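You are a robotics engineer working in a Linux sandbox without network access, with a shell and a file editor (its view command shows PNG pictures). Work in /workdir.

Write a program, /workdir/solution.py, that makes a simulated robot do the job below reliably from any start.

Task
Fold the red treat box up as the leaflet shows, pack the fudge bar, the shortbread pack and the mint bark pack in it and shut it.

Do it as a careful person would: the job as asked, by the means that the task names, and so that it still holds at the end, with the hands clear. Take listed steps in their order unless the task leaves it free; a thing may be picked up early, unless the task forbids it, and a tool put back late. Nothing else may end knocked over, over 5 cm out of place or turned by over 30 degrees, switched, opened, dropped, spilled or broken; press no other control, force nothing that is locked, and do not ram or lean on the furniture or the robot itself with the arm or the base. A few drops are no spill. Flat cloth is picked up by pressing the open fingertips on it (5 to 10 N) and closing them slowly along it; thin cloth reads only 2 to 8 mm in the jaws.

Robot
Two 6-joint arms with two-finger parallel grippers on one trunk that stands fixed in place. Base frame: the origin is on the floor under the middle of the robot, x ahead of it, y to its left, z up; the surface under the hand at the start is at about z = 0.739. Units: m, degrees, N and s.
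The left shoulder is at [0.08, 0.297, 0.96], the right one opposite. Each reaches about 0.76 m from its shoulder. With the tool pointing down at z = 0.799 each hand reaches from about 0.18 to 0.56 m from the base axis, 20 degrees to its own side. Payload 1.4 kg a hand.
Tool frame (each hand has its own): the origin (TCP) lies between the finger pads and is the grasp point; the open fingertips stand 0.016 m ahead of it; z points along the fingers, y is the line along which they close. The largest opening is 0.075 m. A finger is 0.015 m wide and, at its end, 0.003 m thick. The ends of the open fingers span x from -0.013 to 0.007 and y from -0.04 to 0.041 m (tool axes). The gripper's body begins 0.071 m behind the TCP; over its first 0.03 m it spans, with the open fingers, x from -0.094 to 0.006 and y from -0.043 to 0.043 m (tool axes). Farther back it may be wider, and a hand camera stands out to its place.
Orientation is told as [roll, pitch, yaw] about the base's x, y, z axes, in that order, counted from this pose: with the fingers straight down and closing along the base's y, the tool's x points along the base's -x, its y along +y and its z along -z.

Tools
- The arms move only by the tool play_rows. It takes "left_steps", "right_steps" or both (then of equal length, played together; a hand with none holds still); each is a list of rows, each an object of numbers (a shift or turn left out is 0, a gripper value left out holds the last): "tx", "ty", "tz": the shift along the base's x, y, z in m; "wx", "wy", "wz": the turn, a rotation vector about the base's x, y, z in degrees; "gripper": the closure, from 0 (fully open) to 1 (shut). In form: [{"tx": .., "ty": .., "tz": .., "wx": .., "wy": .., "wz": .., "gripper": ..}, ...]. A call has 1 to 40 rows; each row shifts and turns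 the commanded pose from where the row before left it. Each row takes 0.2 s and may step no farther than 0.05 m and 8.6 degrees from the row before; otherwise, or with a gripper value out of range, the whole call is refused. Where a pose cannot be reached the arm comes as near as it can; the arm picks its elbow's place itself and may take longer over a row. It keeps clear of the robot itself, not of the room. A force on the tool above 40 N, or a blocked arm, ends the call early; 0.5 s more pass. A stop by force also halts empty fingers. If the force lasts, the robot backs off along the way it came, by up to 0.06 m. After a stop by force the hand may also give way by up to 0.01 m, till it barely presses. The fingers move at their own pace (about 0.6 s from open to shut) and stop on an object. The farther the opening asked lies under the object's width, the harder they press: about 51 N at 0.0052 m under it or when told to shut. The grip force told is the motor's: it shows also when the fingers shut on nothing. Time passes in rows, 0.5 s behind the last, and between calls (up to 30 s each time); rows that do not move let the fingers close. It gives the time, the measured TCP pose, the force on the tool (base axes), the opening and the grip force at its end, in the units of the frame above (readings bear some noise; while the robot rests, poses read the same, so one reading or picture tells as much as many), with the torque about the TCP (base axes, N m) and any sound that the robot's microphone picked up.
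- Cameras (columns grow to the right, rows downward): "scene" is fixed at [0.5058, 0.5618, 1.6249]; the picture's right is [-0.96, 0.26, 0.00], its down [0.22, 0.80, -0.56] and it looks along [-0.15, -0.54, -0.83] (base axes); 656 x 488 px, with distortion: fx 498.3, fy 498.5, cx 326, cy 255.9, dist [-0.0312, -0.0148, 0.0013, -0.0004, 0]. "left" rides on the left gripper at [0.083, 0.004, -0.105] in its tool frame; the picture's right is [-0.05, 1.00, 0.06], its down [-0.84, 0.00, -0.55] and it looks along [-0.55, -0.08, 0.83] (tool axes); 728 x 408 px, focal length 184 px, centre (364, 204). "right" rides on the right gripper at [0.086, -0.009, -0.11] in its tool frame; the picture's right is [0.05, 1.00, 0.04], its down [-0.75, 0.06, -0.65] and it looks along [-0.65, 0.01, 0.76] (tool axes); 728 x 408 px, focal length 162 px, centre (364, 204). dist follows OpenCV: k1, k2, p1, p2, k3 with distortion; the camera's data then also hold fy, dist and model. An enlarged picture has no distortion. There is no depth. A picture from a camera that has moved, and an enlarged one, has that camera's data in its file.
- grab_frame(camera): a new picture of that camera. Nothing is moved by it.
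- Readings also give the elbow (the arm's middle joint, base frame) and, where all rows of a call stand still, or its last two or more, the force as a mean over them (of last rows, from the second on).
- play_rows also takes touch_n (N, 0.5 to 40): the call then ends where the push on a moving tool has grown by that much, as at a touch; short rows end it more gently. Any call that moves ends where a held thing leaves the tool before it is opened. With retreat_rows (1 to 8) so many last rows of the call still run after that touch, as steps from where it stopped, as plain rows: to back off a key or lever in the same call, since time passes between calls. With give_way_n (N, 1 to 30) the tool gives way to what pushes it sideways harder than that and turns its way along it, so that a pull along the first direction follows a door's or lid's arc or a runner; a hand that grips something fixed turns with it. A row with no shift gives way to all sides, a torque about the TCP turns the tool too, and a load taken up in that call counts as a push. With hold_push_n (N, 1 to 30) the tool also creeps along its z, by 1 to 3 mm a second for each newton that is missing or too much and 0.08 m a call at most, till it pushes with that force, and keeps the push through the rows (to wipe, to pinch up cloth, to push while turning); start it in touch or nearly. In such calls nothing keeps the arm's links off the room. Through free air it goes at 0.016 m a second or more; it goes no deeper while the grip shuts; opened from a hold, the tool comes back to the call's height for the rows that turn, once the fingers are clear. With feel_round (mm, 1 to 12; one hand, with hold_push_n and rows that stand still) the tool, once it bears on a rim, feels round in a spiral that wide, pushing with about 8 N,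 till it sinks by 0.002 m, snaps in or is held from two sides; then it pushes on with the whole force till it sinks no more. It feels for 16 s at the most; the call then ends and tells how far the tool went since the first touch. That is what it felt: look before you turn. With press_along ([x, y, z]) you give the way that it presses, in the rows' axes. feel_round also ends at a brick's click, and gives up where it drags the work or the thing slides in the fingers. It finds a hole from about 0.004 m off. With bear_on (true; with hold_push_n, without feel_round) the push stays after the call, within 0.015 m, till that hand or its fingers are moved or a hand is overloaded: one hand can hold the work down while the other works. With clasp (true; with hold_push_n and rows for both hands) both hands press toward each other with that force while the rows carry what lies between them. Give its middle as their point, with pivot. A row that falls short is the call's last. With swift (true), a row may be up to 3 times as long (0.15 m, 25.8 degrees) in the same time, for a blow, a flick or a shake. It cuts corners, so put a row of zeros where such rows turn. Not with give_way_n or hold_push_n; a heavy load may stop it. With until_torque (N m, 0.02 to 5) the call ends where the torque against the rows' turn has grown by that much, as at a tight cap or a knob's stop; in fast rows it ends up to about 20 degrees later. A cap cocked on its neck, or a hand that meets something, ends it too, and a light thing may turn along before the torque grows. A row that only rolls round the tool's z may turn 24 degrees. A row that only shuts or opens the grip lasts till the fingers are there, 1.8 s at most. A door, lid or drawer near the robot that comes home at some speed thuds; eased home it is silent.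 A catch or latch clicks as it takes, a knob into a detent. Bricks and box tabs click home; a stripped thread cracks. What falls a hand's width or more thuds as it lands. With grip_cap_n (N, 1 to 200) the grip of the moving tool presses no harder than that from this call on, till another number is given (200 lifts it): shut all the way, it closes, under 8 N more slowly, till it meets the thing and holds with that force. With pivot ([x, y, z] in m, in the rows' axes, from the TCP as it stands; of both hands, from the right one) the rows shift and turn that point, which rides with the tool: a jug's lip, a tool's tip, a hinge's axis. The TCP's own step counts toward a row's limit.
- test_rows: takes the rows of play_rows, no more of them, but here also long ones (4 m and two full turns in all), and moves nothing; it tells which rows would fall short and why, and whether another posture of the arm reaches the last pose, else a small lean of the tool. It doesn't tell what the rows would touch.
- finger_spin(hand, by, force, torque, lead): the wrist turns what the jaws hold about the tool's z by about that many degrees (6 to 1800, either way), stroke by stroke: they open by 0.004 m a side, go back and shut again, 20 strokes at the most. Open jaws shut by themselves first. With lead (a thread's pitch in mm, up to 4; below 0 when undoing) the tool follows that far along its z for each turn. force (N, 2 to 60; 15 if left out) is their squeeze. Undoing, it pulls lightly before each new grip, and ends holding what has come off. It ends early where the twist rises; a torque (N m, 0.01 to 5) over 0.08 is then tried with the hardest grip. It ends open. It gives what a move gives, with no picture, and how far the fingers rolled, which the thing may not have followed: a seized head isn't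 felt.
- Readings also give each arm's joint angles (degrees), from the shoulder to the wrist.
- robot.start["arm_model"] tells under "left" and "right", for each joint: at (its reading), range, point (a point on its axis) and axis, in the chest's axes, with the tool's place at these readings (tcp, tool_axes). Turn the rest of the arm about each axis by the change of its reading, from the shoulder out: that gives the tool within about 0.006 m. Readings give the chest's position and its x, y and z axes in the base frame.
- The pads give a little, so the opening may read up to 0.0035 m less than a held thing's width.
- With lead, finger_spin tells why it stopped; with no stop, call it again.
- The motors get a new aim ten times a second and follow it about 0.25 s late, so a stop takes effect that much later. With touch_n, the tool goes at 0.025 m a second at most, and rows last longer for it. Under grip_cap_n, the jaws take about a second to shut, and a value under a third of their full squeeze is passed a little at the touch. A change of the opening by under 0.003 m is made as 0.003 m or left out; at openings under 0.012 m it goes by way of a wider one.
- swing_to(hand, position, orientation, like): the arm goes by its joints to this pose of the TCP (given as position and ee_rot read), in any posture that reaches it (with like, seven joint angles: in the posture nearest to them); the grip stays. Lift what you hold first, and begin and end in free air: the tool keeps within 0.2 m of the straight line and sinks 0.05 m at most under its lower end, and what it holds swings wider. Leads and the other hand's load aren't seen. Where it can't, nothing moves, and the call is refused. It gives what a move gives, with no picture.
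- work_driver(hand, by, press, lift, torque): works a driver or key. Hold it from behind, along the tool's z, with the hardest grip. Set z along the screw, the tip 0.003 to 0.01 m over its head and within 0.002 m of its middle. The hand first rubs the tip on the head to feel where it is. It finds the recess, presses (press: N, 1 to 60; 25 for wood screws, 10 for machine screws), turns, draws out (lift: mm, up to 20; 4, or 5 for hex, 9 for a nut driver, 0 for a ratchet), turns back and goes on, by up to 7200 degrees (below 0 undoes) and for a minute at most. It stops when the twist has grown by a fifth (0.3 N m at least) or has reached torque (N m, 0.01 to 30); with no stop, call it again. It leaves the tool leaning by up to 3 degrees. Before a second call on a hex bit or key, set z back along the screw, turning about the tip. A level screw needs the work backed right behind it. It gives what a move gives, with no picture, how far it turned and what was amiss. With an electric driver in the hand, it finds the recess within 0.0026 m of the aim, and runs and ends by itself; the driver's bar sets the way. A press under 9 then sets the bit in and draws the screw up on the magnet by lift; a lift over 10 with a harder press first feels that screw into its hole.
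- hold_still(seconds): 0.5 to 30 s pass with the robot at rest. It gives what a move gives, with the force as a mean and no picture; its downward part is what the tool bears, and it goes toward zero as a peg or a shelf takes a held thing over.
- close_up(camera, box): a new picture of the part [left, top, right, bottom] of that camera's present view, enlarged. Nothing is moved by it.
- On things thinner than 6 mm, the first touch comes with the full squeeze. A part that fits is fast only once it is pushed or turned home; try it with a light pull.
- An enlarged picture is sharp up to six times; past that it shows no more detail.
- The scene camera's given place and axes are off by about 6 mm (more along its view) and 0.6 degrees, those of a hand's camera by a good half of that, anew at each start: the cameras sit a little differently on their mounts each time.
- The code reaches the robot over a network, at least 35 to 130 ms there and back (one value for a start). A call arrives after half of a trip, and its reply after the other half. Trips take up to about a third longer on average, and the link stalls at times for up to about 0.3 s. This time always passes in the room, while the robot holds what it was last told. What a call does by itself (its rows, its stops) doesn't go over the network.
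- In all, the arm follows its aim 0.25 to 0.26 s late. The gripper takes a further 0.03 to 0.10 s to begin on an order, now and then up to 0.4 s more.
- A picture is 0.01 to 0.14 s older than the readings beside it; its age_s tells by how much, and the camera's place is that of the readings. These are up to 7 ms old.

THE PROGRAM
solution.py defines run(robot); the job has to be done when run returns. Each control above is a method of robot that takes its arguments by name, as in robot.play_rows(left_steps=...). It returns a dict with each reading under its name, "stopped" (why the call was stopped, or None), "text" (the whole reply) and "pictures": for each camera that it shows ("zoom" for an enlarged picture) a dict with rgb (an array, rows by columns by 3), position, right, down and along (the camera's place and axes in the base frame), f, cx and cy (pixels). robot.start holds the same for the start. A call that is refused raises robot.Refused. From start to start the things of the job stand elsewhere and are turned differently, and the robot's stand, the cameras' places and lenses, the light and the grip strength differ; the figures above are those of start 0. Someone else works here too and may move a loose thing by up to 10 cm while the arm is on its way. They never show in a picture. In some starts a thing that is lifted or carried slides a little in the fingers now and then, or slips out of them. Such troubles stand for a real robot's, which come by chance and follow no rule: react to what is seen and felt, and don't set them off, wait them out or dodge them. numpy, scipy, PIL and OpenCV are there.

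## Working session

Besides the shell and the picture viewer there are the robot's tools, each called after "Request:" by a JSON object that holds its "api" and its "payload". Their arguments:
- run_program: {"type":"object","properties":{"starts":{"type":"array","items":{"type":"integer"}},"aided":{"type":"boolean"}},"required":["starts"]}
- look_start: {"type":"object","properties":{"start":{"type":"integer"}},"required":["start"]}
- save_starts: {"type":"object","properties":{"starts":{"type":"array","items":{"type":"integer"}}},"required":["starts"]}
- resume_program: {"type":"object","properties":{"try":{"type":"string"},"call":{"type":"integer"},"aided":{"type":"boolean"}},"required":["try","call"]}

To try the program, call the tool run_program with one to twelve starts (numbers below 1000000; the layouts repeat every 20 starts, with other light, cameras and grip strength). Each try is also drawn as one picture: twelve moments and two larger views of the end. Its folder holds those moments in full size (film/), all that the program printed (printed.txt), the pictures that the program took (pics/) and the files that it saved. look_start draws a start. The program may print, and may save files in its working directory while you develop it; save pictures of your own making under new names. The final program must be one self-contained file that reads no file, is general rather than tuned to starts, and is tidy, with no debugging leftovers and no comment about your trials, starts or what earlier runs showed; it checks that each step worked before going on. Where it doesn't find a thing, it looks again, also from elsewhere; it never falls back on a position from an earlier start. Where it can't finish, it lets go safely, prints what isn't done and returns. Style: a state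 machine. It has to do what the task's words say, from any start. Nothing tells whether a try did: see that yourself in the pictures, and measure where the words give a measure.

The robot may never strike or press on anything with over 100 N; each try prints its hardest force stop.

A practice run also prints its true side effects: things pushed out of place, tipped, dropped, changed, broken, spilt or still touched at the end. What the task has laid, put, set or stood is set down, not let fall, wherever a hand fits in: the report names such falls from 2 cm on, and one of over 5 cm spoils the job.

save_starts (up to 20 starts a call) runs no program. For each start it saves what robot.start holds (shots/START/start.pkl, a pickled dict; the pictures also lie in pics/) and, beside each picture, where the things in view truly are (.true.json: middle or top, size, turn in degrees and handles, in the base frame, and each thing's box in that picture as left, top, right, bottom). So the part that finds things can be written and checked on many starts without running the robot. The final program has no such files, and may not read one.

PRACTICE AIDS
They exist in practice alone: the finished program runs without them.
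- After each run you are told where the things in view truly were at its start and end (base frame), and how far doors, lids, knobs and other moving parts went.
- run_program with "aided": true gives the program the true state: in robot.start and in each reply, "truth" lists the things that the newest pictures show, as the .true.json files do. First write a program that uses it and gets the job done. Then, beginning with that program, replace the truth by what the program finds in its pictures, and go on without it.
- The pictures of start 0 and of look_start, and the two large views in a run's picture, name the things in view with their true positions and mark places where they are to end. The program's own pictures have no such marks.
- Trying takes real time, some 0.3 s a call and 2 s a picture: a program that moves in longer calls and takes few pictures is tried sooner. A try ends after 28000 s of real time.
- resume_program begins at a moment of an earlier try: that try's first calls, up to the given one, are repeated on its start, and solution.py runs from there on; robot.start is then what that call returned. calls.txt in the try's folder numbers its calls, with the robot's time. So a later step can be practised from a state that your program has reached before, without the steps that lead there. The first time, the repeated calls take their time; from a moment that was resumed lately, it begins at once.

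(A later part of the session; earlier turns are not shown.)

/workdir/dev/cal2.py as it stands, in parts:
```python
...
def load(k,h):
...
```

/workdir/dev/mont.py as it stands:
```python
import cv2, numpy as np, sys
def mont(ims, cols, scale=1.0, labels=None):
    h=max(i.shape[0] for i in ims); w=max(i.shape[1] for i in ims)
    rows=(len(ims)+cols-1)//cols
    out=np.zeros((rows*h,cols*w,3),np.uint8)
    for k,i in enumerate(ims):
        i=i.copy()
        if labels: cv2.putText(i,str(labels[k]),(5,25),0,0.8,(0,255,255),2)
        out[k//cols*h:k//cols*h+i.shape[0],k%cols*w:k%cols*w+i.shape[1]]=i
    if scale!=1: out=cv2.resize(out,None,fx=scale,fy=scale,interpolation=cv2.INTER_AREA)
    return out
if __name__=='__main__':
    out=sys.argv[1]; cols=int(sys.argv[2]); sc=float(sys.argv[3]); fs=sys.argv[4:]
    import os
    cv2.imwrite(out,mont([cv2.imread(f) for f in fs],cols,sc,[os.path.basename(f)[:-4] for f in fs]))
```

```bash
cd /workdir && cat dev/x1.py dev/p1.py dev/p2.py dev/e13.py dev/e10.py dev/mk.py dev/dry.py dev/L.py dev/calvals.py
```

```text
import pickle, json, collections, time
np.set_printoptions(precision=1, suppress=True, linewidth=200)
OUT=open('out.txt','w')
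def P(*a): print(' '.join(' '.join(str(x).split()) for x in a),file=OUT,flush=True)
def I(v): return '('+' '.join('%d'%round(k) for k in v)+')'
TN={'front wall':'front','wall top':'top','inner wall':'inner','back wall':'back','lid':'lid','lid flap':'flap'}
for a_,s_ in (('right','+'),('left','-')):
    TN.update({a_+' side':'side'+s_,a_+' front ear':'front ear'+s_,a_+' back ear':'back ear'+s_,a_+' lid wing':'wing'+s_})
def tool(z,x=None,y=None):
    z=unit(z)
    if x is None: x=np.cross(y,z)
    x=unit(np.asarray(x,float)-z*(z@x)); return np.c_[x,np.cross(z,x),z]
def mm(*a): return np.array(a,float)*MM
class X:
    def __init__(s,robot):
        st=robot.start; s.robot=robot; s.angles=collections.defaultdict(float); s.box=None; s.tilt=0; s.packs={}; s.shown={}; s.keep={}
        if 'RES' in globals():
            robot.start=START0; s.rig=Rig(robot); robot.start=st
            s.rig.reply=r=robot.hold_still(seconds=0.5); D=pickle.loads(RES); s.angles.update(D['angles']); s.box=D['box']; s.keep=D['keep']; s.packs=D['packs']
            for h,a in s.rig.arms.items(): a.read(r); a.commanded,a.aim,a.jaws,a.push=D[h]; a.push=np.r_[a.push[:3],0,a.push[3],0] if len(a.push)==4 else a.push
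        else: s.rig=Rig(robot)
        for h in HANDS: s.rig.arms[h].errors=np.array(CAL[h][0])
        s.sc=View(START0['pictures']['scene']); s.take(st); s.n=0; s.arms=s.rig.arms
        s.table=Block(pose(None,[0.5,0,0.7385-0.1]),np.array([1,1,0.1])); s.planner=Planner(s.arms,s)
    def obstacles(s): return [Block(pose(turn(UP,2),[0.72,0.13,0.87]),mm(70,190,140))]+[Block(T,mm(51,21,10)) for T in s.packs.values()]
    def take(s,r):
        T={t['name']:t for t in r.get('truth',[])}; s.seen=[]
        for n,t in T.items():
            if n[14:] in TN: s.angles[TN[n[14:]]]=t['now']; s.seen.append(TN[n[14:]])
            if n in('fudge bar','shortbread pack','mint bark pack'): s.packs[n]=pose(turn(UP,t['yaw']),t['centre'])
        if 'red treat box' in T:
            t=T['red treat box']; s.box=pose(turn(UP,t['yaw']),t['centre']); s.tilt=t['tilt']
            K={'front wall':(0,-91.6),'back wall':(0,91.6),'left side':(-86.5,0),'right side':(86.5,0)}
            if abs(s.angles['back'])<2: K['lid']=(0,140.7)
            if abs(s.angles['back'])<2 and abs(s.angles['lid'])<2: K.update({'lid flap':(0,313.8),'left lid wing':(-82.1,227.6),'right lid wing':(82.1,227.6)})
            K={k:v for k,v in K.items() if 'red treat box '+k in T}
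            if len(K)>=2:
                A=np.array([(0,0)]+list(K.values()))*MM; Bq=np.array([t['centre'][:2]]+[T['red treat box '+k]['pivot'][:2] for k in K])
                a0=A-A.mean(0);b0=Bq-Bq.mean(0); R=turn(UP,np.degrees(np.arctan2((a0[:,0]*b0[:,1]-a0[:,1]*b0[:,0]).sum(),(a0*b0).sum())))
                s.box=pose(R,np.r_[Bq.mean(0)-R[:2,:2]@A.mean(0),0.74])
            s.box[2,3]=0.74
    def say(s,tag,hands=(),full=False):
        s.take(s.rig.reply); B=s.box
        o=[f"{tag}"]
        for h in hands:
            a=s.rig.arms[h]; o+=[h[0].upper()+I(apply(inverse(B),a.tip_pose()[:3,3])*1000),'e'+I(B[:3,:3].T@gap(a.tip_pose(a.aim),a.tip_pose())[:3]*1000),'F'+I(B[:3,:3].T@a.force)]+['o%.1f/%.0fN'%(a.opening*1000,s.rig.reply[h+'_gripper_force'])]*int(0.001<a.opening<0.073)
        o+=['box'+I(np.r_[B[:2,3]*1000,np.degrees(np.arctan2(B[1,0],B[0,0]))])]+[f'tilt{s.tilt}']*(s.tilt!=0)
        for k,v in s.angles.items():
            if abs(v-s.shown.get(k,0))>1.4 or (full and abs(v)>1): o.append(f"{k}={v:.0f}"+('' if k in s.seen else '?')); s.shown[k]=v
        P(*o)
    def travel(s,h,T,opening):
        q,room=s.arms[h].joints_for(T)
        if room<0: raise Trouble('no IK %s'%np.degrees(q))
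        s.rig.swing(h,s.planner.route(h,q,opening),opening)
    def park(s,h): s.travel(h,pose(turn([0,1,0],-20)@TOOL_DOWN,[0.27,0.50,0.93] if h=='left' else [0.36,-0.45,0.95]),s.arms[h].jaws)
    def reach(s,part,key=None):
        st=(key or part.role.keys[0]).stop(s.box,part.attitude); s.travel(part.hand,st.pose,st.opening)
    def do(s,part,*keys,tag=None,settle=0,box=None,**kw):
        s.rig.move({part.hand:[k.stop(s.box if box is None else box,part.attitude) for k in keys]},**kw)
        if settle: s.rig.settle(part.hand,tries=settle)
        if DRY: s.angles.update(keys[-1].angles)
        if tag is not None: s.say(tag,[part.hand])
    def duet(s,w,h=None,hands=HANDS,quiet=False):
        t=time.time(); s.planner.why=[]
        try: r=s.planner.duet(w,h) if h else [s.planner.solo(w,hands)]
        except Trouble:
            for y in s.planner.why[:12]: P('plan why',*y)
            raise
        if quiet: return r
        P('plan %.1fs'%(time.time()-t),*[f'{p.hand} at{I(p.role.keys[-1].at)} z{I(p.attitude[:,2]*100)} x{I(p.attitude[:,0]*100)} {p.merit:.1f};' for p in r]); return r
    def snap(s,name,cam='scene',p=(0,0,20),size=0.3):
        if cam=='scene':
            Pw=apply(s.box,mm(*p)); c=s.sc.project(Pw); h=size*s.sc.focal[0]/np.linalg.norm(Pw-s.sc.pose[:3,3])/2
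            r=s.robot.close_up(camera='scene',box=[float(x) for x in (max(0,c[0]-h*1.34),max(0,c[1]-h),min(656,c[0]+h*1.34),min(488,c[1]+h))]); pic=r['pictures']['zoom']
        else: r=s.robot.grab_frame(camera=cam); pic=r['pictures'][cam]
        s.take(r); s.n+=1
        cv2.imwrite(f's{s.n:02d}_{name}.png',pic['rgb'][...,::-1])
        pickle.dump((cam,pic,s.box,dict(s.angles),s.seen,{h:(a.q,a.opening) for h,a in s.rig.arms.items()}),open(f's{s.n:02d}_{name}.pkl','wb'))
    def mark(s,name):
        pickle.dump({'t':s.rig.reply['time'],'angles':dict(s.angles),'box':s.box,'keep':s.keep,'packs':s.packs,**{h:(a.commanded,a.aim,a.jaws,a.push) for h,a in s.rig.arms.items()}},open(f'mark_{name}.pkl','wb'))
DRY=False
def run(robot):
    x=X(robot)
    try: main(x)
    except Trouble as e:
        P('TROUBLE',e)
        if DRY: raise
        x.say('at',HANDS,True); x.snap('trouble')
    pickle.dump(LOG,open('log.pkl','wb'))

def crease(u,v,out): return pose(turn(UP,out),[u,v,0])
def cs(a): return math.cos(math.radians(a)),math.sin(math.radians(a))
HOLD=attitudes((0,15,30,42))
def holds(points,force=22):
    return [Role([Key((u,v,75)),Key((u,v,10)),Key((u,v,2),force=(0,0,-force),speed=0.02)],HOLD,c+3*(1+HOLD[:,2,2])) for u,v,c in points]
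def hold(x,part):
    k=part.role.keys; x.reach(part); x.do(part,k[1],k[2]._replace(force=(0,0,-3)),k[2],tag='hold')
def unhold(x,part):
    k=part.role.keys; x.do(part,k[2]._replace(force=(0,0,0)),k[1],k[0])
MARGIN=2.5; PIN=3
def fold_round(x,name,C,L,a0,top,T=36,dmax=99):
    Rc=C[:3,:3]; out=Rc[:,0]; d=d0=min(69-L*cs(a0)[0]-1.5*cs(a0)[1],L+1,dmax); flat=a0<7; t0=-3 if flat else -1
    Pr,Pin=(22,5) if flat else (22,PIN); slip=np.zeros(3); B=x.box.copy()
    def key(z,f=(0,0),tilt=t0,th=a0,speed=0.04,w=75,sq=0):
        return Key(apply(C,[-d0,0,z])+slip,w,Rc@[f[0],0,f[1]],turn(-Rc[:,1],tilt),out,{name:th},speed,sq)
    def ends(d):
        t=min(top,86+T) if d*cs(T)[1]<17 else min(top,T+math.degrees(math.acos(-min(1,(d*cs(T)[0]-2)/L))))
        return t,(d*cs(t)[1]+3)/cs(t-T)[1] if t>90+T else d*cs(T)[0]+L*cs(t-T)[0]+1.5
    def strut(t,sq=0):
        h=L*cs(a0-t0)[1]-d*cs(t0)[1]; ph=min(math.degrees(math.asin(min(1,(h+d*cs(t)[1])/L))),max(70,a0))
        return key(1.5,(-Pin,-Pr),t,t+ph,0.02,min(75,d*cs(t)[0]+L*cs(ph)[0]+1.5*cs(ph)[1]),sq)
    top1,w_end=ends(d)
    down=[key(62,tilt=5),key(8,speed=0.08),key(-1,speed=0.02),key(1.5,(0,-Pr)),key(1.5,(-Pin,-Pr))]
    R=np.array([tool([0,0,-1],y=sg*out)@turn([0,1,0],-l) for sg in (1,-1) for l in (0,10,20,30)])
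    work,=x.duet([Role([down[0],down[-1],strut(T),key(1.5,(-4,-Pr),T,top1,w=w_end)],R,np.tile([0,0.5,1.5,4],2),(name,'inner','top'))],quiet=a0>2)
    arm=x.arms[work.hand]; log=[]
    def inner(B=B):
        M=inverse(B)@arm.tip_pose(); return (M[:3,3]-M[:3,1]*np.sign(M[:3,1]@out)*arm.opening/2)/MM*[1,1,0]
    def tilt(): M=inverse(B)@arm.tip_pose(); return math.degrees(math.asin(M[2,1]*np.sign(M[:3,1]@out)))
    def note():
        x.take(x.rig.reply); log.append('%.0f/%.0f:%.0f t%.0f d%.0f b%.0f'%(arm.opening/MM,x.rig.reply[work.hand+'_gripper_force'],x.angles[name]+x.angles['top']*(name=='inner'),tilt(),(C[:3,3]-inner(x.box))@out,(inverse(B)@x.box)[:3,3]@out/MM))
    x.reach(work); x.do(work,down[1],settle=2); p0=inner()
    try:
        log.append('%.0f'%((C[:3,3]-inner())@out)); x.do(work,*down[2:4],box=B); p0=inner(); log[-1]+=',%.0f'%((C[:3,3]-p0)@out)
        x.do(work,strut(t0,12)._replace(force=down[3].force),grip_cap_n=12 if flat else 4,rest=4 if flat else 7,box=B)
        if flat:
            x.do(work,strut(t0,12),box=B); note()
            ks=[strut(t,12) for t in np.linspace(t0,T,10)]; dt=(T-t0)/9; secs=np.array([dt/12+j.opening-k.opening for j,k in zip(ks,ks[1:])]); secs=np.maximum(1,np.floor(secs/secs.sum()*43))*0.2
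            x.do(work,*[k._replace(speed=math.radians(dt)*0.12/s_) for k,s_ in zip(ks[1:],secs)],box=B); note()
        else:
            note()
            if not DRY: d=(C[:3,3]-inner())@out if a0>35 else d+arm.opening/MM+1.5-strut(t0).opening
            arm.jaws=arm.opening; p2=inner()
            x.do(work,*[strut(t,MARGIN) for t in np.linspace(t0,T,7)[1:]],box=B,grip_cap_n=200); note()
            last=1; d1=d; p1=inner(); top1,w_end=ends(d)
            while (w_end+2)*MM<arm.opening<last-0.002 and arm.opening/MM<(d-(inner()-p2)@out)*cs(T)[0]+L*cs(50)[0]:
                slip=inner()-p1; last=arm.opening; top1,w_end=ends(d1-slip@out)
                w=max(last/MM-12,w_end); x.do(work,key(1.5,(-Pin-1,-Pr),T,top1,w=w,sq=1),rest=3,box=B,grip_cap_n=18); note()
    except Trouble as e: log.append('STOP')
    slip=inner()-p0; t=min(T,tilt())
    w=arm.opening/MM; x.do(work,key(1.5,(0,-14),t,w=w),key(1.5,(0,-14),8,speed=0.04),key(1.5,tilt=8),key(62,tilt=8,speed=0.08),grip_cap_n=200,box=B)
    x.say(f'd{d0:.0f}>{d:.0f} w{w_end:.0f} '+' | '.join(log))
    if DRY: x.angles[name]=min(0.64*(top-18),a0*2+18)
    return work.hand
def fold(x,name,C,L,goal=90,enough=None,**k):
    for i in range(5):
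        a=x.angles[name]+x.angles['top']*(name=='inner')
        if a>(enough or goal-5): break
        h=fold_round(x,name,C,L,a,min(goal/0.64+24,172),**k)
    x.park(h)
PUSH=attitudes((0,12,24,36))
def drag(x,goal,name='side-',v=60):
    D=inverse(x.box)@pose(turn(UP,goal[2]),[goal[0],goal[1],x.box[2,3]]); B=x.box.copy()
    F=panel_poses(x.angles)[name]; sg=1 if name[-1]=='+' else -1
    def key(s,r,w,lift=0,speed=0.06):
        T=blend(np.eye(4),D,s); return Key(apply(T@F,mm(sg*(86.5+r),v,0))/MM+UP*lift,w,turned=T[:3,:3],speed=speed)
    k=[key(0,75,30),key(0,28,30),key(0,28,0),key(0,28,0,3),key(0.5,28,0,3),key(1,28,0,3),key(1,28,0),key(1,28,30),key(1,75,30)]
    R=np.array([F[:3,:3]@tool([-sg,0,0],y=[0,0,s_])@turn([0,1,0],l) for s_ in (1,-1) for l in (0,15,-15,30,-30)])
    work,=x.duet([Role([k[0],k[1],k[5],k[-1]],R,np.tile([0,1,1,3,3],2),tuple(PANELS))])
    x.reach(work); x.do(work,k[1],settle=1); x.do(work,k[2],grip_cap_n=200,rest=2,tag='grip'); x.do(work,*k[3:7],box=B,tag='dragged'); x.do(work,*k[7:],box=B,tag='free')
    if DRY: x.box=B@D; x.robot.start['truth'].clear()
    x.park(work.hand)

def grips(x,vs=(-60,0,60),sides='+-',lean=0):
    roles=[]
    for sd in sides:
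        name='side'+sd; sg=int(sd+'1'); w=min(75,22+2*49*abs(cs(x.angles[name]+lean)[0]))
        R=np.array([tool([0,0,-1],y=[s_,0,0])@turn([0,1,0],l) for s_ in (1,-1) for l in (0,15,-15,30,-30,-45)])
        for v in vs:
            def key(r,w,f=0,l=lean): T=turn([0,sg,0],l); return Key([sg*86.5,v,0]+T[:,2]*r,w,(0,0,-f),T,angles={} if w else {name:90-l})
            roles.append(Role([key(75,w),key(24,w),key(24,0),key(24,0,12,0),key(24,0,12)],R,np.tile([0,0.5,0.5,2,2,4],2),(name,'front ear'+sd,'back ear'+sd),90))
    return roles
def take(x,part):
    k=part.role.keys; x.reach(part); x.do(part,k[1],settle=2); B=x.box.copy(); x.do(part,k[2],grip_cap_n=200,rest=3); x.do(part,k[-1],box=B,tag='grip'); x.keep['hold']=(part.hand,k[0].stop(B,part.attitude).pose,k[0].opening*MM)
def let_go(x):
    h,T,w=x.keep['hold']; a=x.arms[h]; T=a.tip_pose(a.aim); x.rig.move({h:[Stop(T,0),Stop(T,0.03),Stop(pose(None,UP*0.05)@T,0.03)]},grip_cap_n=200); x.park(h)
def ear(x,name,top=155,F=1.5):
    su=int(name[-1]+'1'); sv=-1 if name[0]=='f' else 1; a0=x.angles[name]
    def key(a,up=0,now=None,speed=0.05,f=0):
        M=panel_poses({**x.angles,name:a})[name]; return Key(apply(M,mm(su*113,sv*128,-6))/MM+UP*up,force=M[:3,2]*f,angles={name:a if now is None else now},speed=speed)
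    arc=[key(a,f=F*a/top) for a in np.linspace(a0,top,7)]; k=[key(a0-35,45,a0),key(a0-35,0,a0)]+arc+[key(115),key(85),key(68,0,90),key(68,45,90)]
    n=panel_poses({**x.angles,name:top})[name][:3,2]; o=overhang(PUSH,unit(n*[1,1,0])); ok=o<12
    work,hd=x.duet([Role(k[:2]+arc[3::3]+k[-1:],PUSH[ok],(4*(1+PUSH[:,2,2]))[ok],(name,))],grips(x,(-sv*70,-sv*40),name[-1],3))
    take(x,hd); x.reach(work); B=x.box.copy(); x.do(work,*k[1:9],rest=1,tag='top'); x.do(work,*k[9:],box=B); x.angles[name]=78; x.park(work.hand); let_go(x); x.say('rest')
def wall_point(th,b,r,w=0): return apply(panel_poses({'front':th,'top':b/2,'inner':b/2})['inner'],mm(0,-147.5-r,w))/MM
def front(x):
    b0=x.angles['top']+x.angles['inner']; plans={}
    for sg in (1,-1):
        U=np.array([sg*50,0,0]); LEAN=22
        def key(p,t=-28,w=0,f=(0,0),th=0,b=0,speed=0.03,sq=0,l=0): return Key(p+U,w,(0,*f),turn([-1,0,0],t)@turn([0,-sg,0],l),(0,-1,0),{'front':th,'top':b/2,'inner':b/2},speed,sq)
        def at(v,z,**k): return key(np.array([0,v,z],float),**k)
        def face(th,b,r,**k): return key(wall_point(th,b,r,-4),th=th,b=b,**k)
        def span(b,r,v,t,f,l): p=wall_point(90,b,r,-3); return key(p,t,min(75,(p[1]-v)/cs(t)[0]),f,90,b,l=l)
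        def palm(f,w=10,sq=0,z=52): return Key((sg*-69,-88.2,z),w,(0,0,-f),turn([0,-sg,0],LEAN),angles={'front':90,'top':90,'inner':90},speed=0.03,squeeze=sq,contact=(-94,0,-83))
        e=wall_point(0,b0,47,-1.5); down=[at(e[1]-25,e[2]+25,b=b0,t=-36),at(e[1]-10,0,b=b0,t=-36)]
        rise=[at(e[1]+8,0,t=-36,f=(2,0),b=b0),face(8,b0+12,32,t=-36,f=(2,1)),face(20,b0+24,30,t=-36,f=(2,1.5)),face(40,b0+20,28,t=-34,f=(1.5,0.7)),face(60,b0+18,28,t=-30,f=(1.5,0.3)),face(78,b0+18,28,f=(1.5,0))]
        b1=b0+20; over=[face(90,b1+5,28,f=(1,0),l=6),span(b1+12,28,-120,-28,(1,-1),12)]
        roll=[span(65,28,-114,-28,(1,-3),18),span(90,29,-108,-26,(0.5,-4),LEAN),span(110,31,-102,-22,(0,-4),LEAN),span(130,32,-96,-14,(0,-3),LEAN),span(145,38,-94,-6,(-1,-4),LEAN),at(-69,10,t=0,w=25,f=(-1,-4),th=90,b=160,l=LEAN)]
        pinch=[palm(2,sq=10)]; press=[palm(25,sq=10),palm(25,12)]; free=[palm(0,12),palm(0,24),palm(0,24,z=115)._replace(speed=0.06)]
        role=Role([down[0],down[1],rise[-1],roll[1],roll[-1],press[0],free[-1]],np.array([tool([0,0,-1],x=[sg,0,0])]),0,('front','top','inner','front ear+','front ear-','side+','side-'),110)
        plans[id(role)]=role,down,rise,over,roll,pinch,press,free
    work,hd=x.duet([p[0] for p in plans.values()],grips(x,(75,45),min('+-',key=lambda s:x.angles['side'+s]),4))
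    _,down,rise,over,roll,pinch,press,free=plans[id(work.role)]
    take(x,hd); x.reach(work); B=x.box.copy(); x.do(work,down[1],settle=2,tag='down')
    x.do(work,*rise[:3],box=B,tag='rise'); x.do(work,*rise[3:],box=B,tag='rise')
    x.do(hd,hd.role.keys[3],box=B,tag='upright')
    x.do(work,*over,box=B,tag='over')
    for k in roll: x.do(work,k,box=B,tag='roll')
    for i in range(3):
        x.do(work,*pinch,box=B,rest=3); x.snap('pinch',hd.hand); x.say('pinch',[work.hand])
        x.do(work,*press,box=B,rest=3,tag='press')
        if 'click' in x.rig.reply['text']: break
    x.do(work,*free,box=B); x.angles.update(front=90,top=90,inner=90); x.park(work.hand); let_go(x); x.say('rest',full=True)

def main(x):
    front(x); x.snap('front',p=(0,-80,30),size=0.25); x.mark('front')
    ear(x,'back ear-'); ear(x,'back ear+'); x.mark('back')
    fold(x,'wing+',crease(82.2,240,0),40.6,goal=100,enough=88)
    fold(x,'wing-',crease(-82.2,240,180),40.6,goal=100,enough=88)
    fold(x,'flap',crease(0,313.8,90),40.2,goal=104,enough=94)
    x.snap('lid',p=(0,120,30),size=0.45); x.mark('lid'); x.say('end',full=True)

def main(x):
    for h in HANDS: x.park(h)
    fold(x,'side-',crease(-86.5,0,180),49,goal=94,enough=88)
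    x.mark('far')
    drag(x,(0.405,0.0,-180))
    fold(x,'side+',crease(86.5,-30,0),49,goal=94,enough=88,T=34)
    x.snap('end'); x.mark('sides')
import sys,glob,pickle,json,numpy as np
src=''.join(open(f).read() for f in sorted(glob.glob('/workdir/src/[a-f]*.py')))
st=pickle.load(open('/workdir/shots/1/start.pkl','rb')); st.pop('text')
for p in st['pictures'].values():
    sh=p['rgb'].shape
    for k in list(p): p[k]=p[k].tolist() if isinstance(p[k],np.ndarray) and k!='rgb' else p[k]
    p['rgb']=f'@@np.zeros({sh},np.uint8)@@'
src+=open('/workdir/dev/calvals.py').read()+'START0='+repr(st).replace("'@@",'').replace("@@'",'')+'\n'
if len(sys.argv)>2:
    R=glob.glob(f'/workdir/runs/{sys.argv[2]}*')[0]; b=open(f'{R}/mark_{sys.argv[3]}.pkl','rb').read(); m=pickle.loads(b); src+='RES='+repr(b)+'\n'
    print(R,[l for l in open(R+'/calls.txt') if abs(float(l.split()[1])-m['t'])<0.11 and 'play' in l])
src+=open('/workdir/dev/x1.py').read()
for e in sys.argv[1].split(','): src+=open(f'/workdir/dev/{e}.py').read()
open('/workdir/solution.py','w').write(src)
"dry run of solution.py (experiments): kinematics and clearance only"
import pickle,os,sys,numpy as np
os.makedirs('/tmp/dry',exist_ok=True); os.chdir('/tmp/dry'); G={'__name__':'__main__'}; exec(compile(open('/workdir/solution.py').read(),'/workdir/solution.py','exec'),G); os.chdir('/tmp/dry')
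from scipy.spatial.transform import Rotation
class R:
    def __init__(s):
        s.start=pickle.load(open('/workdir/shots/1/start.pkl','rb')); s.start['truth']=[{'name':'red treat box','centre':[0.365,0.037,0.74],'yaw':-179,'tilt':0}]
        s.A={h:G['Arm'](h,s.start) for h in G['HANDS']}; s.T={h:pickle.loads(G['RES'])[h][0] if 'RES' in G else a.reading.copy() for h,a in s.A.items()}; s.n=0; s.w=[9,9,9]
    def play_rows(s,**k):
        s.n+=1; w=[9,9,9]
        for i in range(max(len(k.get(h+'_steps',[])) for h in s.T)):
            for h in s.T:
                if h+'_steps' in k:
                    r=k[h+'_steps'][i]; s.T[h][:3,3]+=[r.get(a,0) for a in('tx','ty','tz')]; s.T[h][:3,:3]=G['rotvec_matrix'](np.radians([r.get(a,0) for a in('wx','wy','wz')]))@s.T[h][:3,:3]
            Q={h:s.A[h].chain.solve(s.T[h]) for h in s.T}; E=[G['limb_ends'](s.A[h].chain,Q[h][0]) for h in s.T]
            w=np.minimum(w,[min(q[1] for q in Q.values()),G['arms_clearance'](*E),min(G['trunk_clearance'](e) for e in E)])
        if w[0]<0.02 or w[1]<0.01 or w[2]<0.003: print('call',s.n,'room %.1f deg arms %.0f trunk %.0f'%(w[0]*57.3,w[1]*1000,w[2]*1000))
        r=dict(s.start,stopped=None,text='time')
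        for h,T in s.T.items(): r[h+'_position']=T[:3,3].tolist(); r[h+'_ee_rot']=Rotation.from_matrix(T[:3,:3]@G['TOOL_DOWN']).as_euler('xyz',degrees=True).tolist()
        return r
    Refused=KeyError
    def swing_to(s,**k): return s.hold_still()
    def hold_still(s,**k): return s.play_rows(left_steps=[{}])
    def close_up(s,**k): return {'pictures':{'zoom':s.start['pictures']['scene']}}
    def grab_frame(s,**k): return s.start
_read=G['Arm'].read
def read(a,r):
    _read(a,r)
    if hasattr(a,'jaws'): a.q=a.aim; a.opening=a.jaws
G['Arm'].read=read
r_=R(); G['DRY']=True
if 'RES' in G: r_.start['truth']=[]
try: G['run'](r_); print('dry ok')
finally: print(*[l for l in open('/tmp/dry/out.txt') if l.startswith('plan')],sep='',end='')
import sys,glob,pickle,json
sys.path.insert(0,'/workdir/dev')
from mont import mont
for f in sorted(glob.glob('/workdir/src/*.py')): exec(compile(open(f).read(),f,'exec'))
np.set_printoptions(precision=2, suppress=True, linewidth=200)
POSES=pickle.load(open('/workdir/dev/poses.pkl','rb'))
def true_box(k):
    c,a=POSES[k%20]; return pose(turn(UP,np.degrees(a)),c)

CAL={'right': ([0.0027050707468603825, 0.0024443716452809774, -0.0022964839681305954, 9.607961957451937e-05, -0.011392607909568322, -1.2814437165673112e-05, -0.00014303189575473716, 0.00011988617495734604, -0.003222008308126136, 0.002586473038222033, 0.010402196284614095, -0.006015067613661668, 1.3753994691192942e-24, 0.00039403105471900015, 0.0023317807424509257, 0.007237146868310777, 0.00928622908257863, 0.011346299226769684, -0.003078709064638091, 0.003929762245690531, 0.000736967174207204, 0.0023867086483263097, -0.0022742258913857165, -0.0017214473578536973, 0.0, 0.0, 0.0, 0.0, 0.0, 0.0], [0.0027286406361381626, -0.003807438821210899, -0.00015718423923578439]), 'left': ([0.003663359088836389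, 0.001399421688133918, -0.0029613153215414523, -0.0012755140402749211, -0.028407231833233664, 0.000951746993434607, -0.01105970352899055, 0.00790539826666573, -8.718863248845714e-06, 0.0072031194577148565, -0.03597123341123328, 0.022864165375400723, -3.331094341156448e-24, 0.001254534301093289, 0.0009533215260777387, 0.009831585739608654, 0.01328688305748899, 0.009934900555748695, -0.003845088658181111, -0.0034235881779281045, 0.005999854479381063, 0.007983031819020625, 0.0008587886704346675, -0.009005639374854872, 0.0, 0.0, 0.0, 0.0, 0.0, 0.0], [0.0035371512206754897, 0.004002100904007222, -0.006069816478300656])}
```

```bash
cd /workdir && ls runs/064_start1 && cat runs/064_start1/out.txt && python3 dev/mont.py dev/a.png 3 0.7 runs/064_start1/s[0-9]*.png
```

```text
calls.txt
film
film.png
log.pkl
mark_back.pkl
mark_front.pkl
mark_lid.pkl
out.txt
pics
printed.txt
s01_pinch.pkl
s01_pinch.png
s02_front.pkl
s02_front.png
s03_lid.pkl
s03_lid.png
solution.py
plan 0.1s left at(-69 -88 115) z(0 0 -100) x(100 0 0) -0.0; right at(88 75 24) z(0 -26 -97) x(0 97 -26) -0.6;
grip R(87 74 23) e(-3 -2 -1) F(1 -1 16) o2.2/55N box(381 -25 -179) inner=10? front ear+=89 front ear-=84 back ear+=-7 side+=85 side-=87 back ear-=-14
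down L(50 -204 0) e(-1 0 0) F(3 -1 1) box(381 -25 -179)
rise L(52 -174 40) e(1 -10 -3) F(1 -7 -2) box(381 -26 -179) top=14 front=6 inner=34
rise L(52 -98 83) e(2 0 1) F(6 -6 1) box(381 -26 -179) top=8 front=72 inner=30 front ear-=87
upright R(85 74 23) e(-2 -1 -1) F(5 1 14) o2.2/55N box(381 -26 -179) side+=90
over L(48 -88 72) e(-2 9 6) F(6 -1 4) o53.9/1N box(381 -26 -179) top=10 front=90 inner=35 front ear-=90
roll L(50 -81 61) e(0 8 6) F(6 -4 6) o57.2/1N box(381 -26 -179) top=14 inner=47
roll L(51 -78 44) e(0 5 0) F(6 -3 5) o57.2/1N box(381 -26 -179) inner=78
roll L(50 -78 33) e(0 1 -2) F(7 -4 6) o50.4/0N box(381 -26 -179) inner=102
roll L(50 -75 29) e(-1 2 0) F(7 -4 4) o38.9/1N box(381 -26 -179) top=12 inner=116
roll L(49 -76 19) e(-1 2 -1) F(6 -4 6) o33.2/0N box(381 -26 -179) inner=130
NOTE ['stopped in row 3 (left hand): the held thing left the tool; the commanded pose is now the measured one']
roll L(50 -80 17) e(-1 2 7) F(5 -2 7) o23.1/2N box(381 -26 -179) top=30 inner=127
pinch L(47 -88 15) e(-1 0 5) F(-8 6 3) o8.1/48N box(381 -25 -179) top=57 inner=123
NOTE ['heard: click, click']
press L(51 -89 8) e(2 -1 -2) F(0 1 28) o12.3/0N box(381 -25 -179) top=89 inner=91 side-=89
rest box(390 -22 -180) top=90? front=90? inner=90? front ear+=90? front ear-=90? back ear+=-7 side+=90? side-=89? back ear-=-14
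plan 0.2s right at(-52 109 72) z(-51 -29 -81) x(30 -94 15) -1.0; left at(-88 -40 24) z(0 50 -87) x(0 -87 -50) -2.0;
grip L(-87 -39 23) e(1 1 -1) F(-2 1 14) o2.2/55N box(389 -22 -180) tilt2 top=88
top R(-70 53 32) e(-5 -2 5) F(6 4 3) box(389 -22 -179) tilt2 back ear-=157
rest box(389 -22 -180) back ear-=81
plan 0.2s right at(52 109 71) z(0 -59 -81) x(26 -78 57) -0.8; left at(88 -40 24) z(0 50 -87) x(0 -87 -50) -2.0;
grip L(86 -38 24) e(-1 3 0) F(1 2 16) o2.2/55N box(388 -23 -180) tilt2
top R(74 55 24) e(10 0 -3) F(-5 2 -4) box(388 -22 -180) tilt2 back ear+=169
rest box(388 -22 -180) back ear+=88
plan 0.0s right at(54 240 2) z(0 0 -100) x(0 100 0) -0.0;
d28>28 w27 30,22 | 64/14:1 t-2 d24 b1 | 51/8:58 t39 d14 b1 box(388 -21 -179) wing+=28
d32>24 w23 32,26 | 58/12:30 t1 d22 b0 | 39/0:93 t40 d17 b0 | 24/0:115 t40 d16 b0 box(387 -21 -179) wing+=60
d42>37 w14 42,37 | 50/1:70 t-1 d38 b1 | 41/0:110 t37 d34 b1 | 29/0:127 t38 d33 b1 | 15/0:157 t38 d33 b1 box(387 -21 -179) wing+=82
d42>37 w14 42,37 | 38/5:90 t-1 d38 b1 | 32/0:124 t38 d34 b1 | 18/0:151 t39 d33 b1 | 13/0:161 t38 d33 b1 box(385 -20 -179) wing+=91
plan 0.0s right at(-54 240 2) z(0 0 -100) x(0 100 0) -0.0;
d28>28 w27 29,29 | 64/8:1 t-2 d25 b0 | 48/0:17 t35 d18 b-6 box(380 -20 -179) wing-=17
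d30>28 w27 28,33 | 65/18:20 t-0 d27 b-0 | 49/6:67 t36 d18 b-4 box(375 -19 -180) wing-=33
d34>37 w14 36,38 | 70/6:35 t-1 d37 b0 | 41/0:106 t35 d35 b-0 | 29/0:123 t35 d34 b-0 | 15/0:154 t36 d33 b-0 box(375 -18 -180) wing-=82
d42>43 w13 41,45 | 44/18:92 t-1 d43 b0 | 38/0:121 t35 d43 b0 | 27/0:142 t36 d42 b0 | 15/0:162 t35 d42 b0 | 11/0:167 t35 d42 b0 box(376 -19 -180) wing-=94
plan 0.0s right at(0 285 2) z(-17 0 -98) x(98 0 -17) -0.6;
d29>29 w28 30,28 | 69/11:0 t-2 d30 b2 | 56/8:65 t37 d28 b2 box(376 -14 -180) flap=30
d33>34 w15 33,33 | 68/6:30 t-1 d35 b0 | 41/0:103 t36 d32 b0 | 29/0:121 t36 d32 b0 | 17/0:146 t37 d32 b0 | 13/0:156 t37 d32 b0 box(376 -14 180) flap=84
d41>42 w13 42,41 | 42/9:91 t-1 d43 b1 | 35/0:124 t36 d42 b1 | 22/0:148 t36 d42 b1 | 10/0:168 t36 d42 b1 box(376 -15 180) flap=92
d41>41 w13 41,41 | 42/5:92 t-1 d42 b1 | 30/0:133 t36 d42 b1 | 18/0:157 t36 d42 b1 | 13/0:164 t36 d42 b1 box(376 -16 180) flap=94
d41>42 w13 42,42 | 43/5:94 t-1 d43 b1 | 32/0:130 t36 d43 b1 | 20/0:154 t36 d43 b1 | 10/0:168 t36 d42 b1 box(377 -17 180) flap=97
end box(377 -17 180) top=88? front=89? inner=91? front ear+=90? front ear-=90? back ear+=87 side+=89? side-=89? wing+=91 back ear-=80 wing-=94 flap=97
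```

View /workdir/dev/a.png

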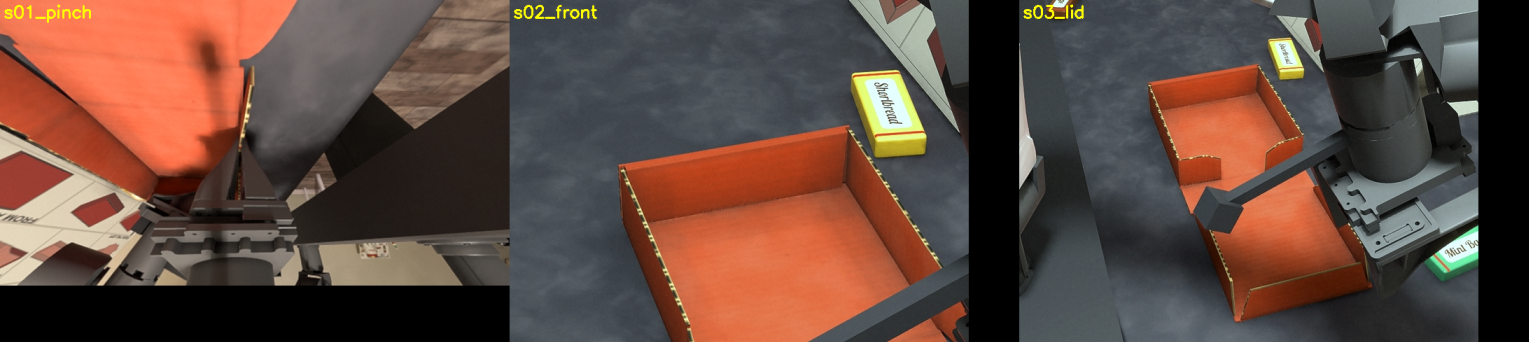

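```bash
cd /workdir && ls runs | head -12; ls runs/001* runs/002* | head -60; cat shots/1/pics/*scene.true.json | python3 -c "
import json,sys
for t in json.load(sys.stdin): print(json.dumps(t)[:420])" 2>/dev/null || ls shots/1 shots/1/pics
```

```text
002_start5
003_start3
004_start8
005_start1
006_start1
006_start11
006_start12
006_start18
007_start1
008_start1
009_start1
010_start1
runs/002_start5:
calls.txt
film
film.png
pics
printed.txt
solution.py
"time_s"
"things"ls: cannot access 'runs/001*': No such file or directory
```

```bash
cd /workdir && ls runs/002_start5/pics runs/003_start3/pics runs/004_start8/pics; python3 -c "
import json,glob
d=json.load(open(glob.glob('shots/1/pics/*scene.true.json')[0]))
for t in d['things']: print(json.dumps(t)[:330])" | cut -c1-330 | head -30
```

```text
runs/002_start5/pics:
000_left.json
000_left.png
000_right.json
000_right.png
000_scene.json
000_scene.png
001_zoom.json
001_zoom.png
002_zoom.json
002_zoom.png
003_zoom.json
003_zoom.png
005_zoom.json
005_zoom.png
006_zoom.json
006_zoom.png
007_zoom.json
007_zoom.png
008_zoom.json
008_zoom.png

runs/003_start3/pics:
000_left.json
000_left.png
000_right.json
000_right.png
000_scene.json
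000_scene.png
002_scene.json
002_scene.png
003_zoom.json
003_zoom.png
004_zoom.json
004_zoom.png
005_zoom.json
005_zoom.png
006_zoom.json
006_zoom.png
007_zoom.json
007_zoom.png
008_zoom.json
008_zoom.png
009_zoom.json
009_zoom.png
010_zoom.json
010_zoom.png
011_zoom.json
011_zoom.png

runs/004_start8/pics:
000_left.json
000_left.png
000_right.json
000_right.png
000_scene.json
000_scene.png
001_zoom.json
001_zoom.png
002_zoom.json
002_zoom.png
003_zoom.json
003_zoom.png
004_zoom.json
004_zoom.png
005_zoom.json
005_zoom.png
007_scene.json
007_scene.png
008_zoom.json
008_zoom.png
009_zoom.json
009_zoom.png
010_zoom.json
010_zoom.png
011_zoom.json
011_zoom.png
{"name": "red treat box", "centre": [0.365, 0.037, 0.74], "size": [0.173, 0.183, 0.003], "yaw": -179.0, "tilt": 0, "foot_top_z": [0.739, 0.742], "box": [278, 224, 390, 295]}
{"name": "fudge bar", "centre": [0.206, 0.441, 0.749], "size": [0.095, 0.038, 0.02], "yaw": -117.0, "tilt": 0, "foot_top_z": [0.739, 0.759], "box": [210, 158, 237, 184]}
{"name": "red treat box inside", "top": [0.365, 0.035, 0.742], "size": [0.146, 0.146], "yaw": -179.0}
{"name": "shortbread pack", "centre": [0.525, 0.138, 0.748], "size": [0.102, 0.041, 0.019], "yaw": -92.0, "tilt": 0, "foot_top_z": [0.739, 0.758], "box": [373, 198, 406, 231]}
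{"name": "mint bark pack", "centre": [0.586, -0.322, 0.748], "size": [0.102, 0.041, 0.019], "yaw": 9.0, "tilt": 0, "foot_top_z": [0.739, 0.758], "box": [498, 339, 567, 386]}
{"name": "red treat box wall top", "centre": [0.363, 0.181, 0.74], "moves": "turns", "axis": [1.0, 0.01, 0.0], "pivot": [0.363, 0.177, 0.74], "now": -0.0, "shut_open": [90.0, 0.0], "box": [273, 212, 349, 226]}
{"name": "red treat box front wall", "centre": [0.363, 0.153, 0.74], "moves": "turns", "axis": [1.0, 0.01, 0.0], "pivot": [0.363, 0.128, 0.74], "now": -0.0, "shut_open": [90.0, 0.0], "box": [273, 212, 357, 239]}
{"name": "red treat box inner wall", "centre": [0.362, 0.208, 0.74], "handles": [[0.362, 0.224, 0.74]], "moves": "turns", "axis": [1.0, 0.01, 0.0], "pivot": [0.363, 0.184, 0.74], "now": 0.0, "shut_open": [90.0, 0.0], "box": [270, 201, 348, 224]}
{"name": "red treat box right front ear", "centre": [0.252, 0.153, 0.74], "handles": [[0.256, 0.175, 0.74]], "moves": "turns", "axis": [1.0, 0.01, 0.0], "pivot": [0.252, 0.123, 0.74], "now": -0.0, "shut_open": [90.0, 0.0], "box": [252, 224, 277, 243]}
{"name": "red treat box left front ear", "centre": [0.474, 0.156, 0.74], "handles": [[0.464, 0.178, 0.74]], "moves": "turns", "axis": [1.0, 0.01, 0.0], "pivot": [0.475, 0.126, 0.74], "now": -0.0, "shut_open": [90.0, 0.0], "box": [350, 208, 378, 225]}
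{"name": "red treat box right back ear", "centre": [0.255, -0.081, 0.74], "handles": [[0.26, -0.101, 0.74]], "moves": "turns", "axis": [-1.0, -0.01, 0.0], "pivot": [0.254, -0.053, 0.74], "now": 0.0, "shut_open": [90.0, 0.0], "box": [274, 295, 306, 320]}
{"name": "red treat box right side", "centre": [0.253, 0.035, 0.74], "moves": "turns", "axis": [-0.01, 1.0, 0.0], "pivot": [0.278, 0.036, 0.74], "now": 0.0, "shut_open": [90.0, 0.0], "box": [255, 240, 299, 301]}
{"name": "red treat box back wall", "centre": [0.366, -0.08, 0.74], "moves": "turns", "axis": [-1.0, -0.01, 0.0], "pivot": [0.366, -0.055, 0.74], "now": -0.0, "shut_open": [90.0, 0.0], "box": [300, 276, 400, 314]}
{"name": "red treat box left side", "centre": [0.476, 0.038, 0.74], "moves": "turns", "axis": [0.01, -1.0, 0.0], "pivot": [0.451, 0.038, 0.74], "now": 0.0, "shut_open": [90.0, 0.0], "box": [358, 222, 413, 276]}
{"name": "red treat box right lid wing", "centre": [0.267, -0.195, 0.74], "handles": [[0.253, -0.207, 0.74]], "moves": "turns", "axis": [-0.01, 1.0, 0.0], "pivot": [0.286, -0.192, 0.74], "now": 0.0, "shut_open": [90.0, 0.0], "box": [294, 315, 339, 387]}
{"name": "red treat box lid", "centre": [0.368, -0.191, 0.74], "moves": "turns", "axis": [-1.0, -0.01, 0.0], "pivot": [0.367, -0.104, 0.74], "now": 0.0, "shut_open": [90.0, 0.0], "box": [309, 294, 441, 390]}
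```

```bash
cd /workdir && python3 dev/mont.py dev/a.png 3 0.75 runs/003_start3/pics/0{03,04,05,06,07,08,09,10,11}_zoom.png
```

```text
(no output)
```

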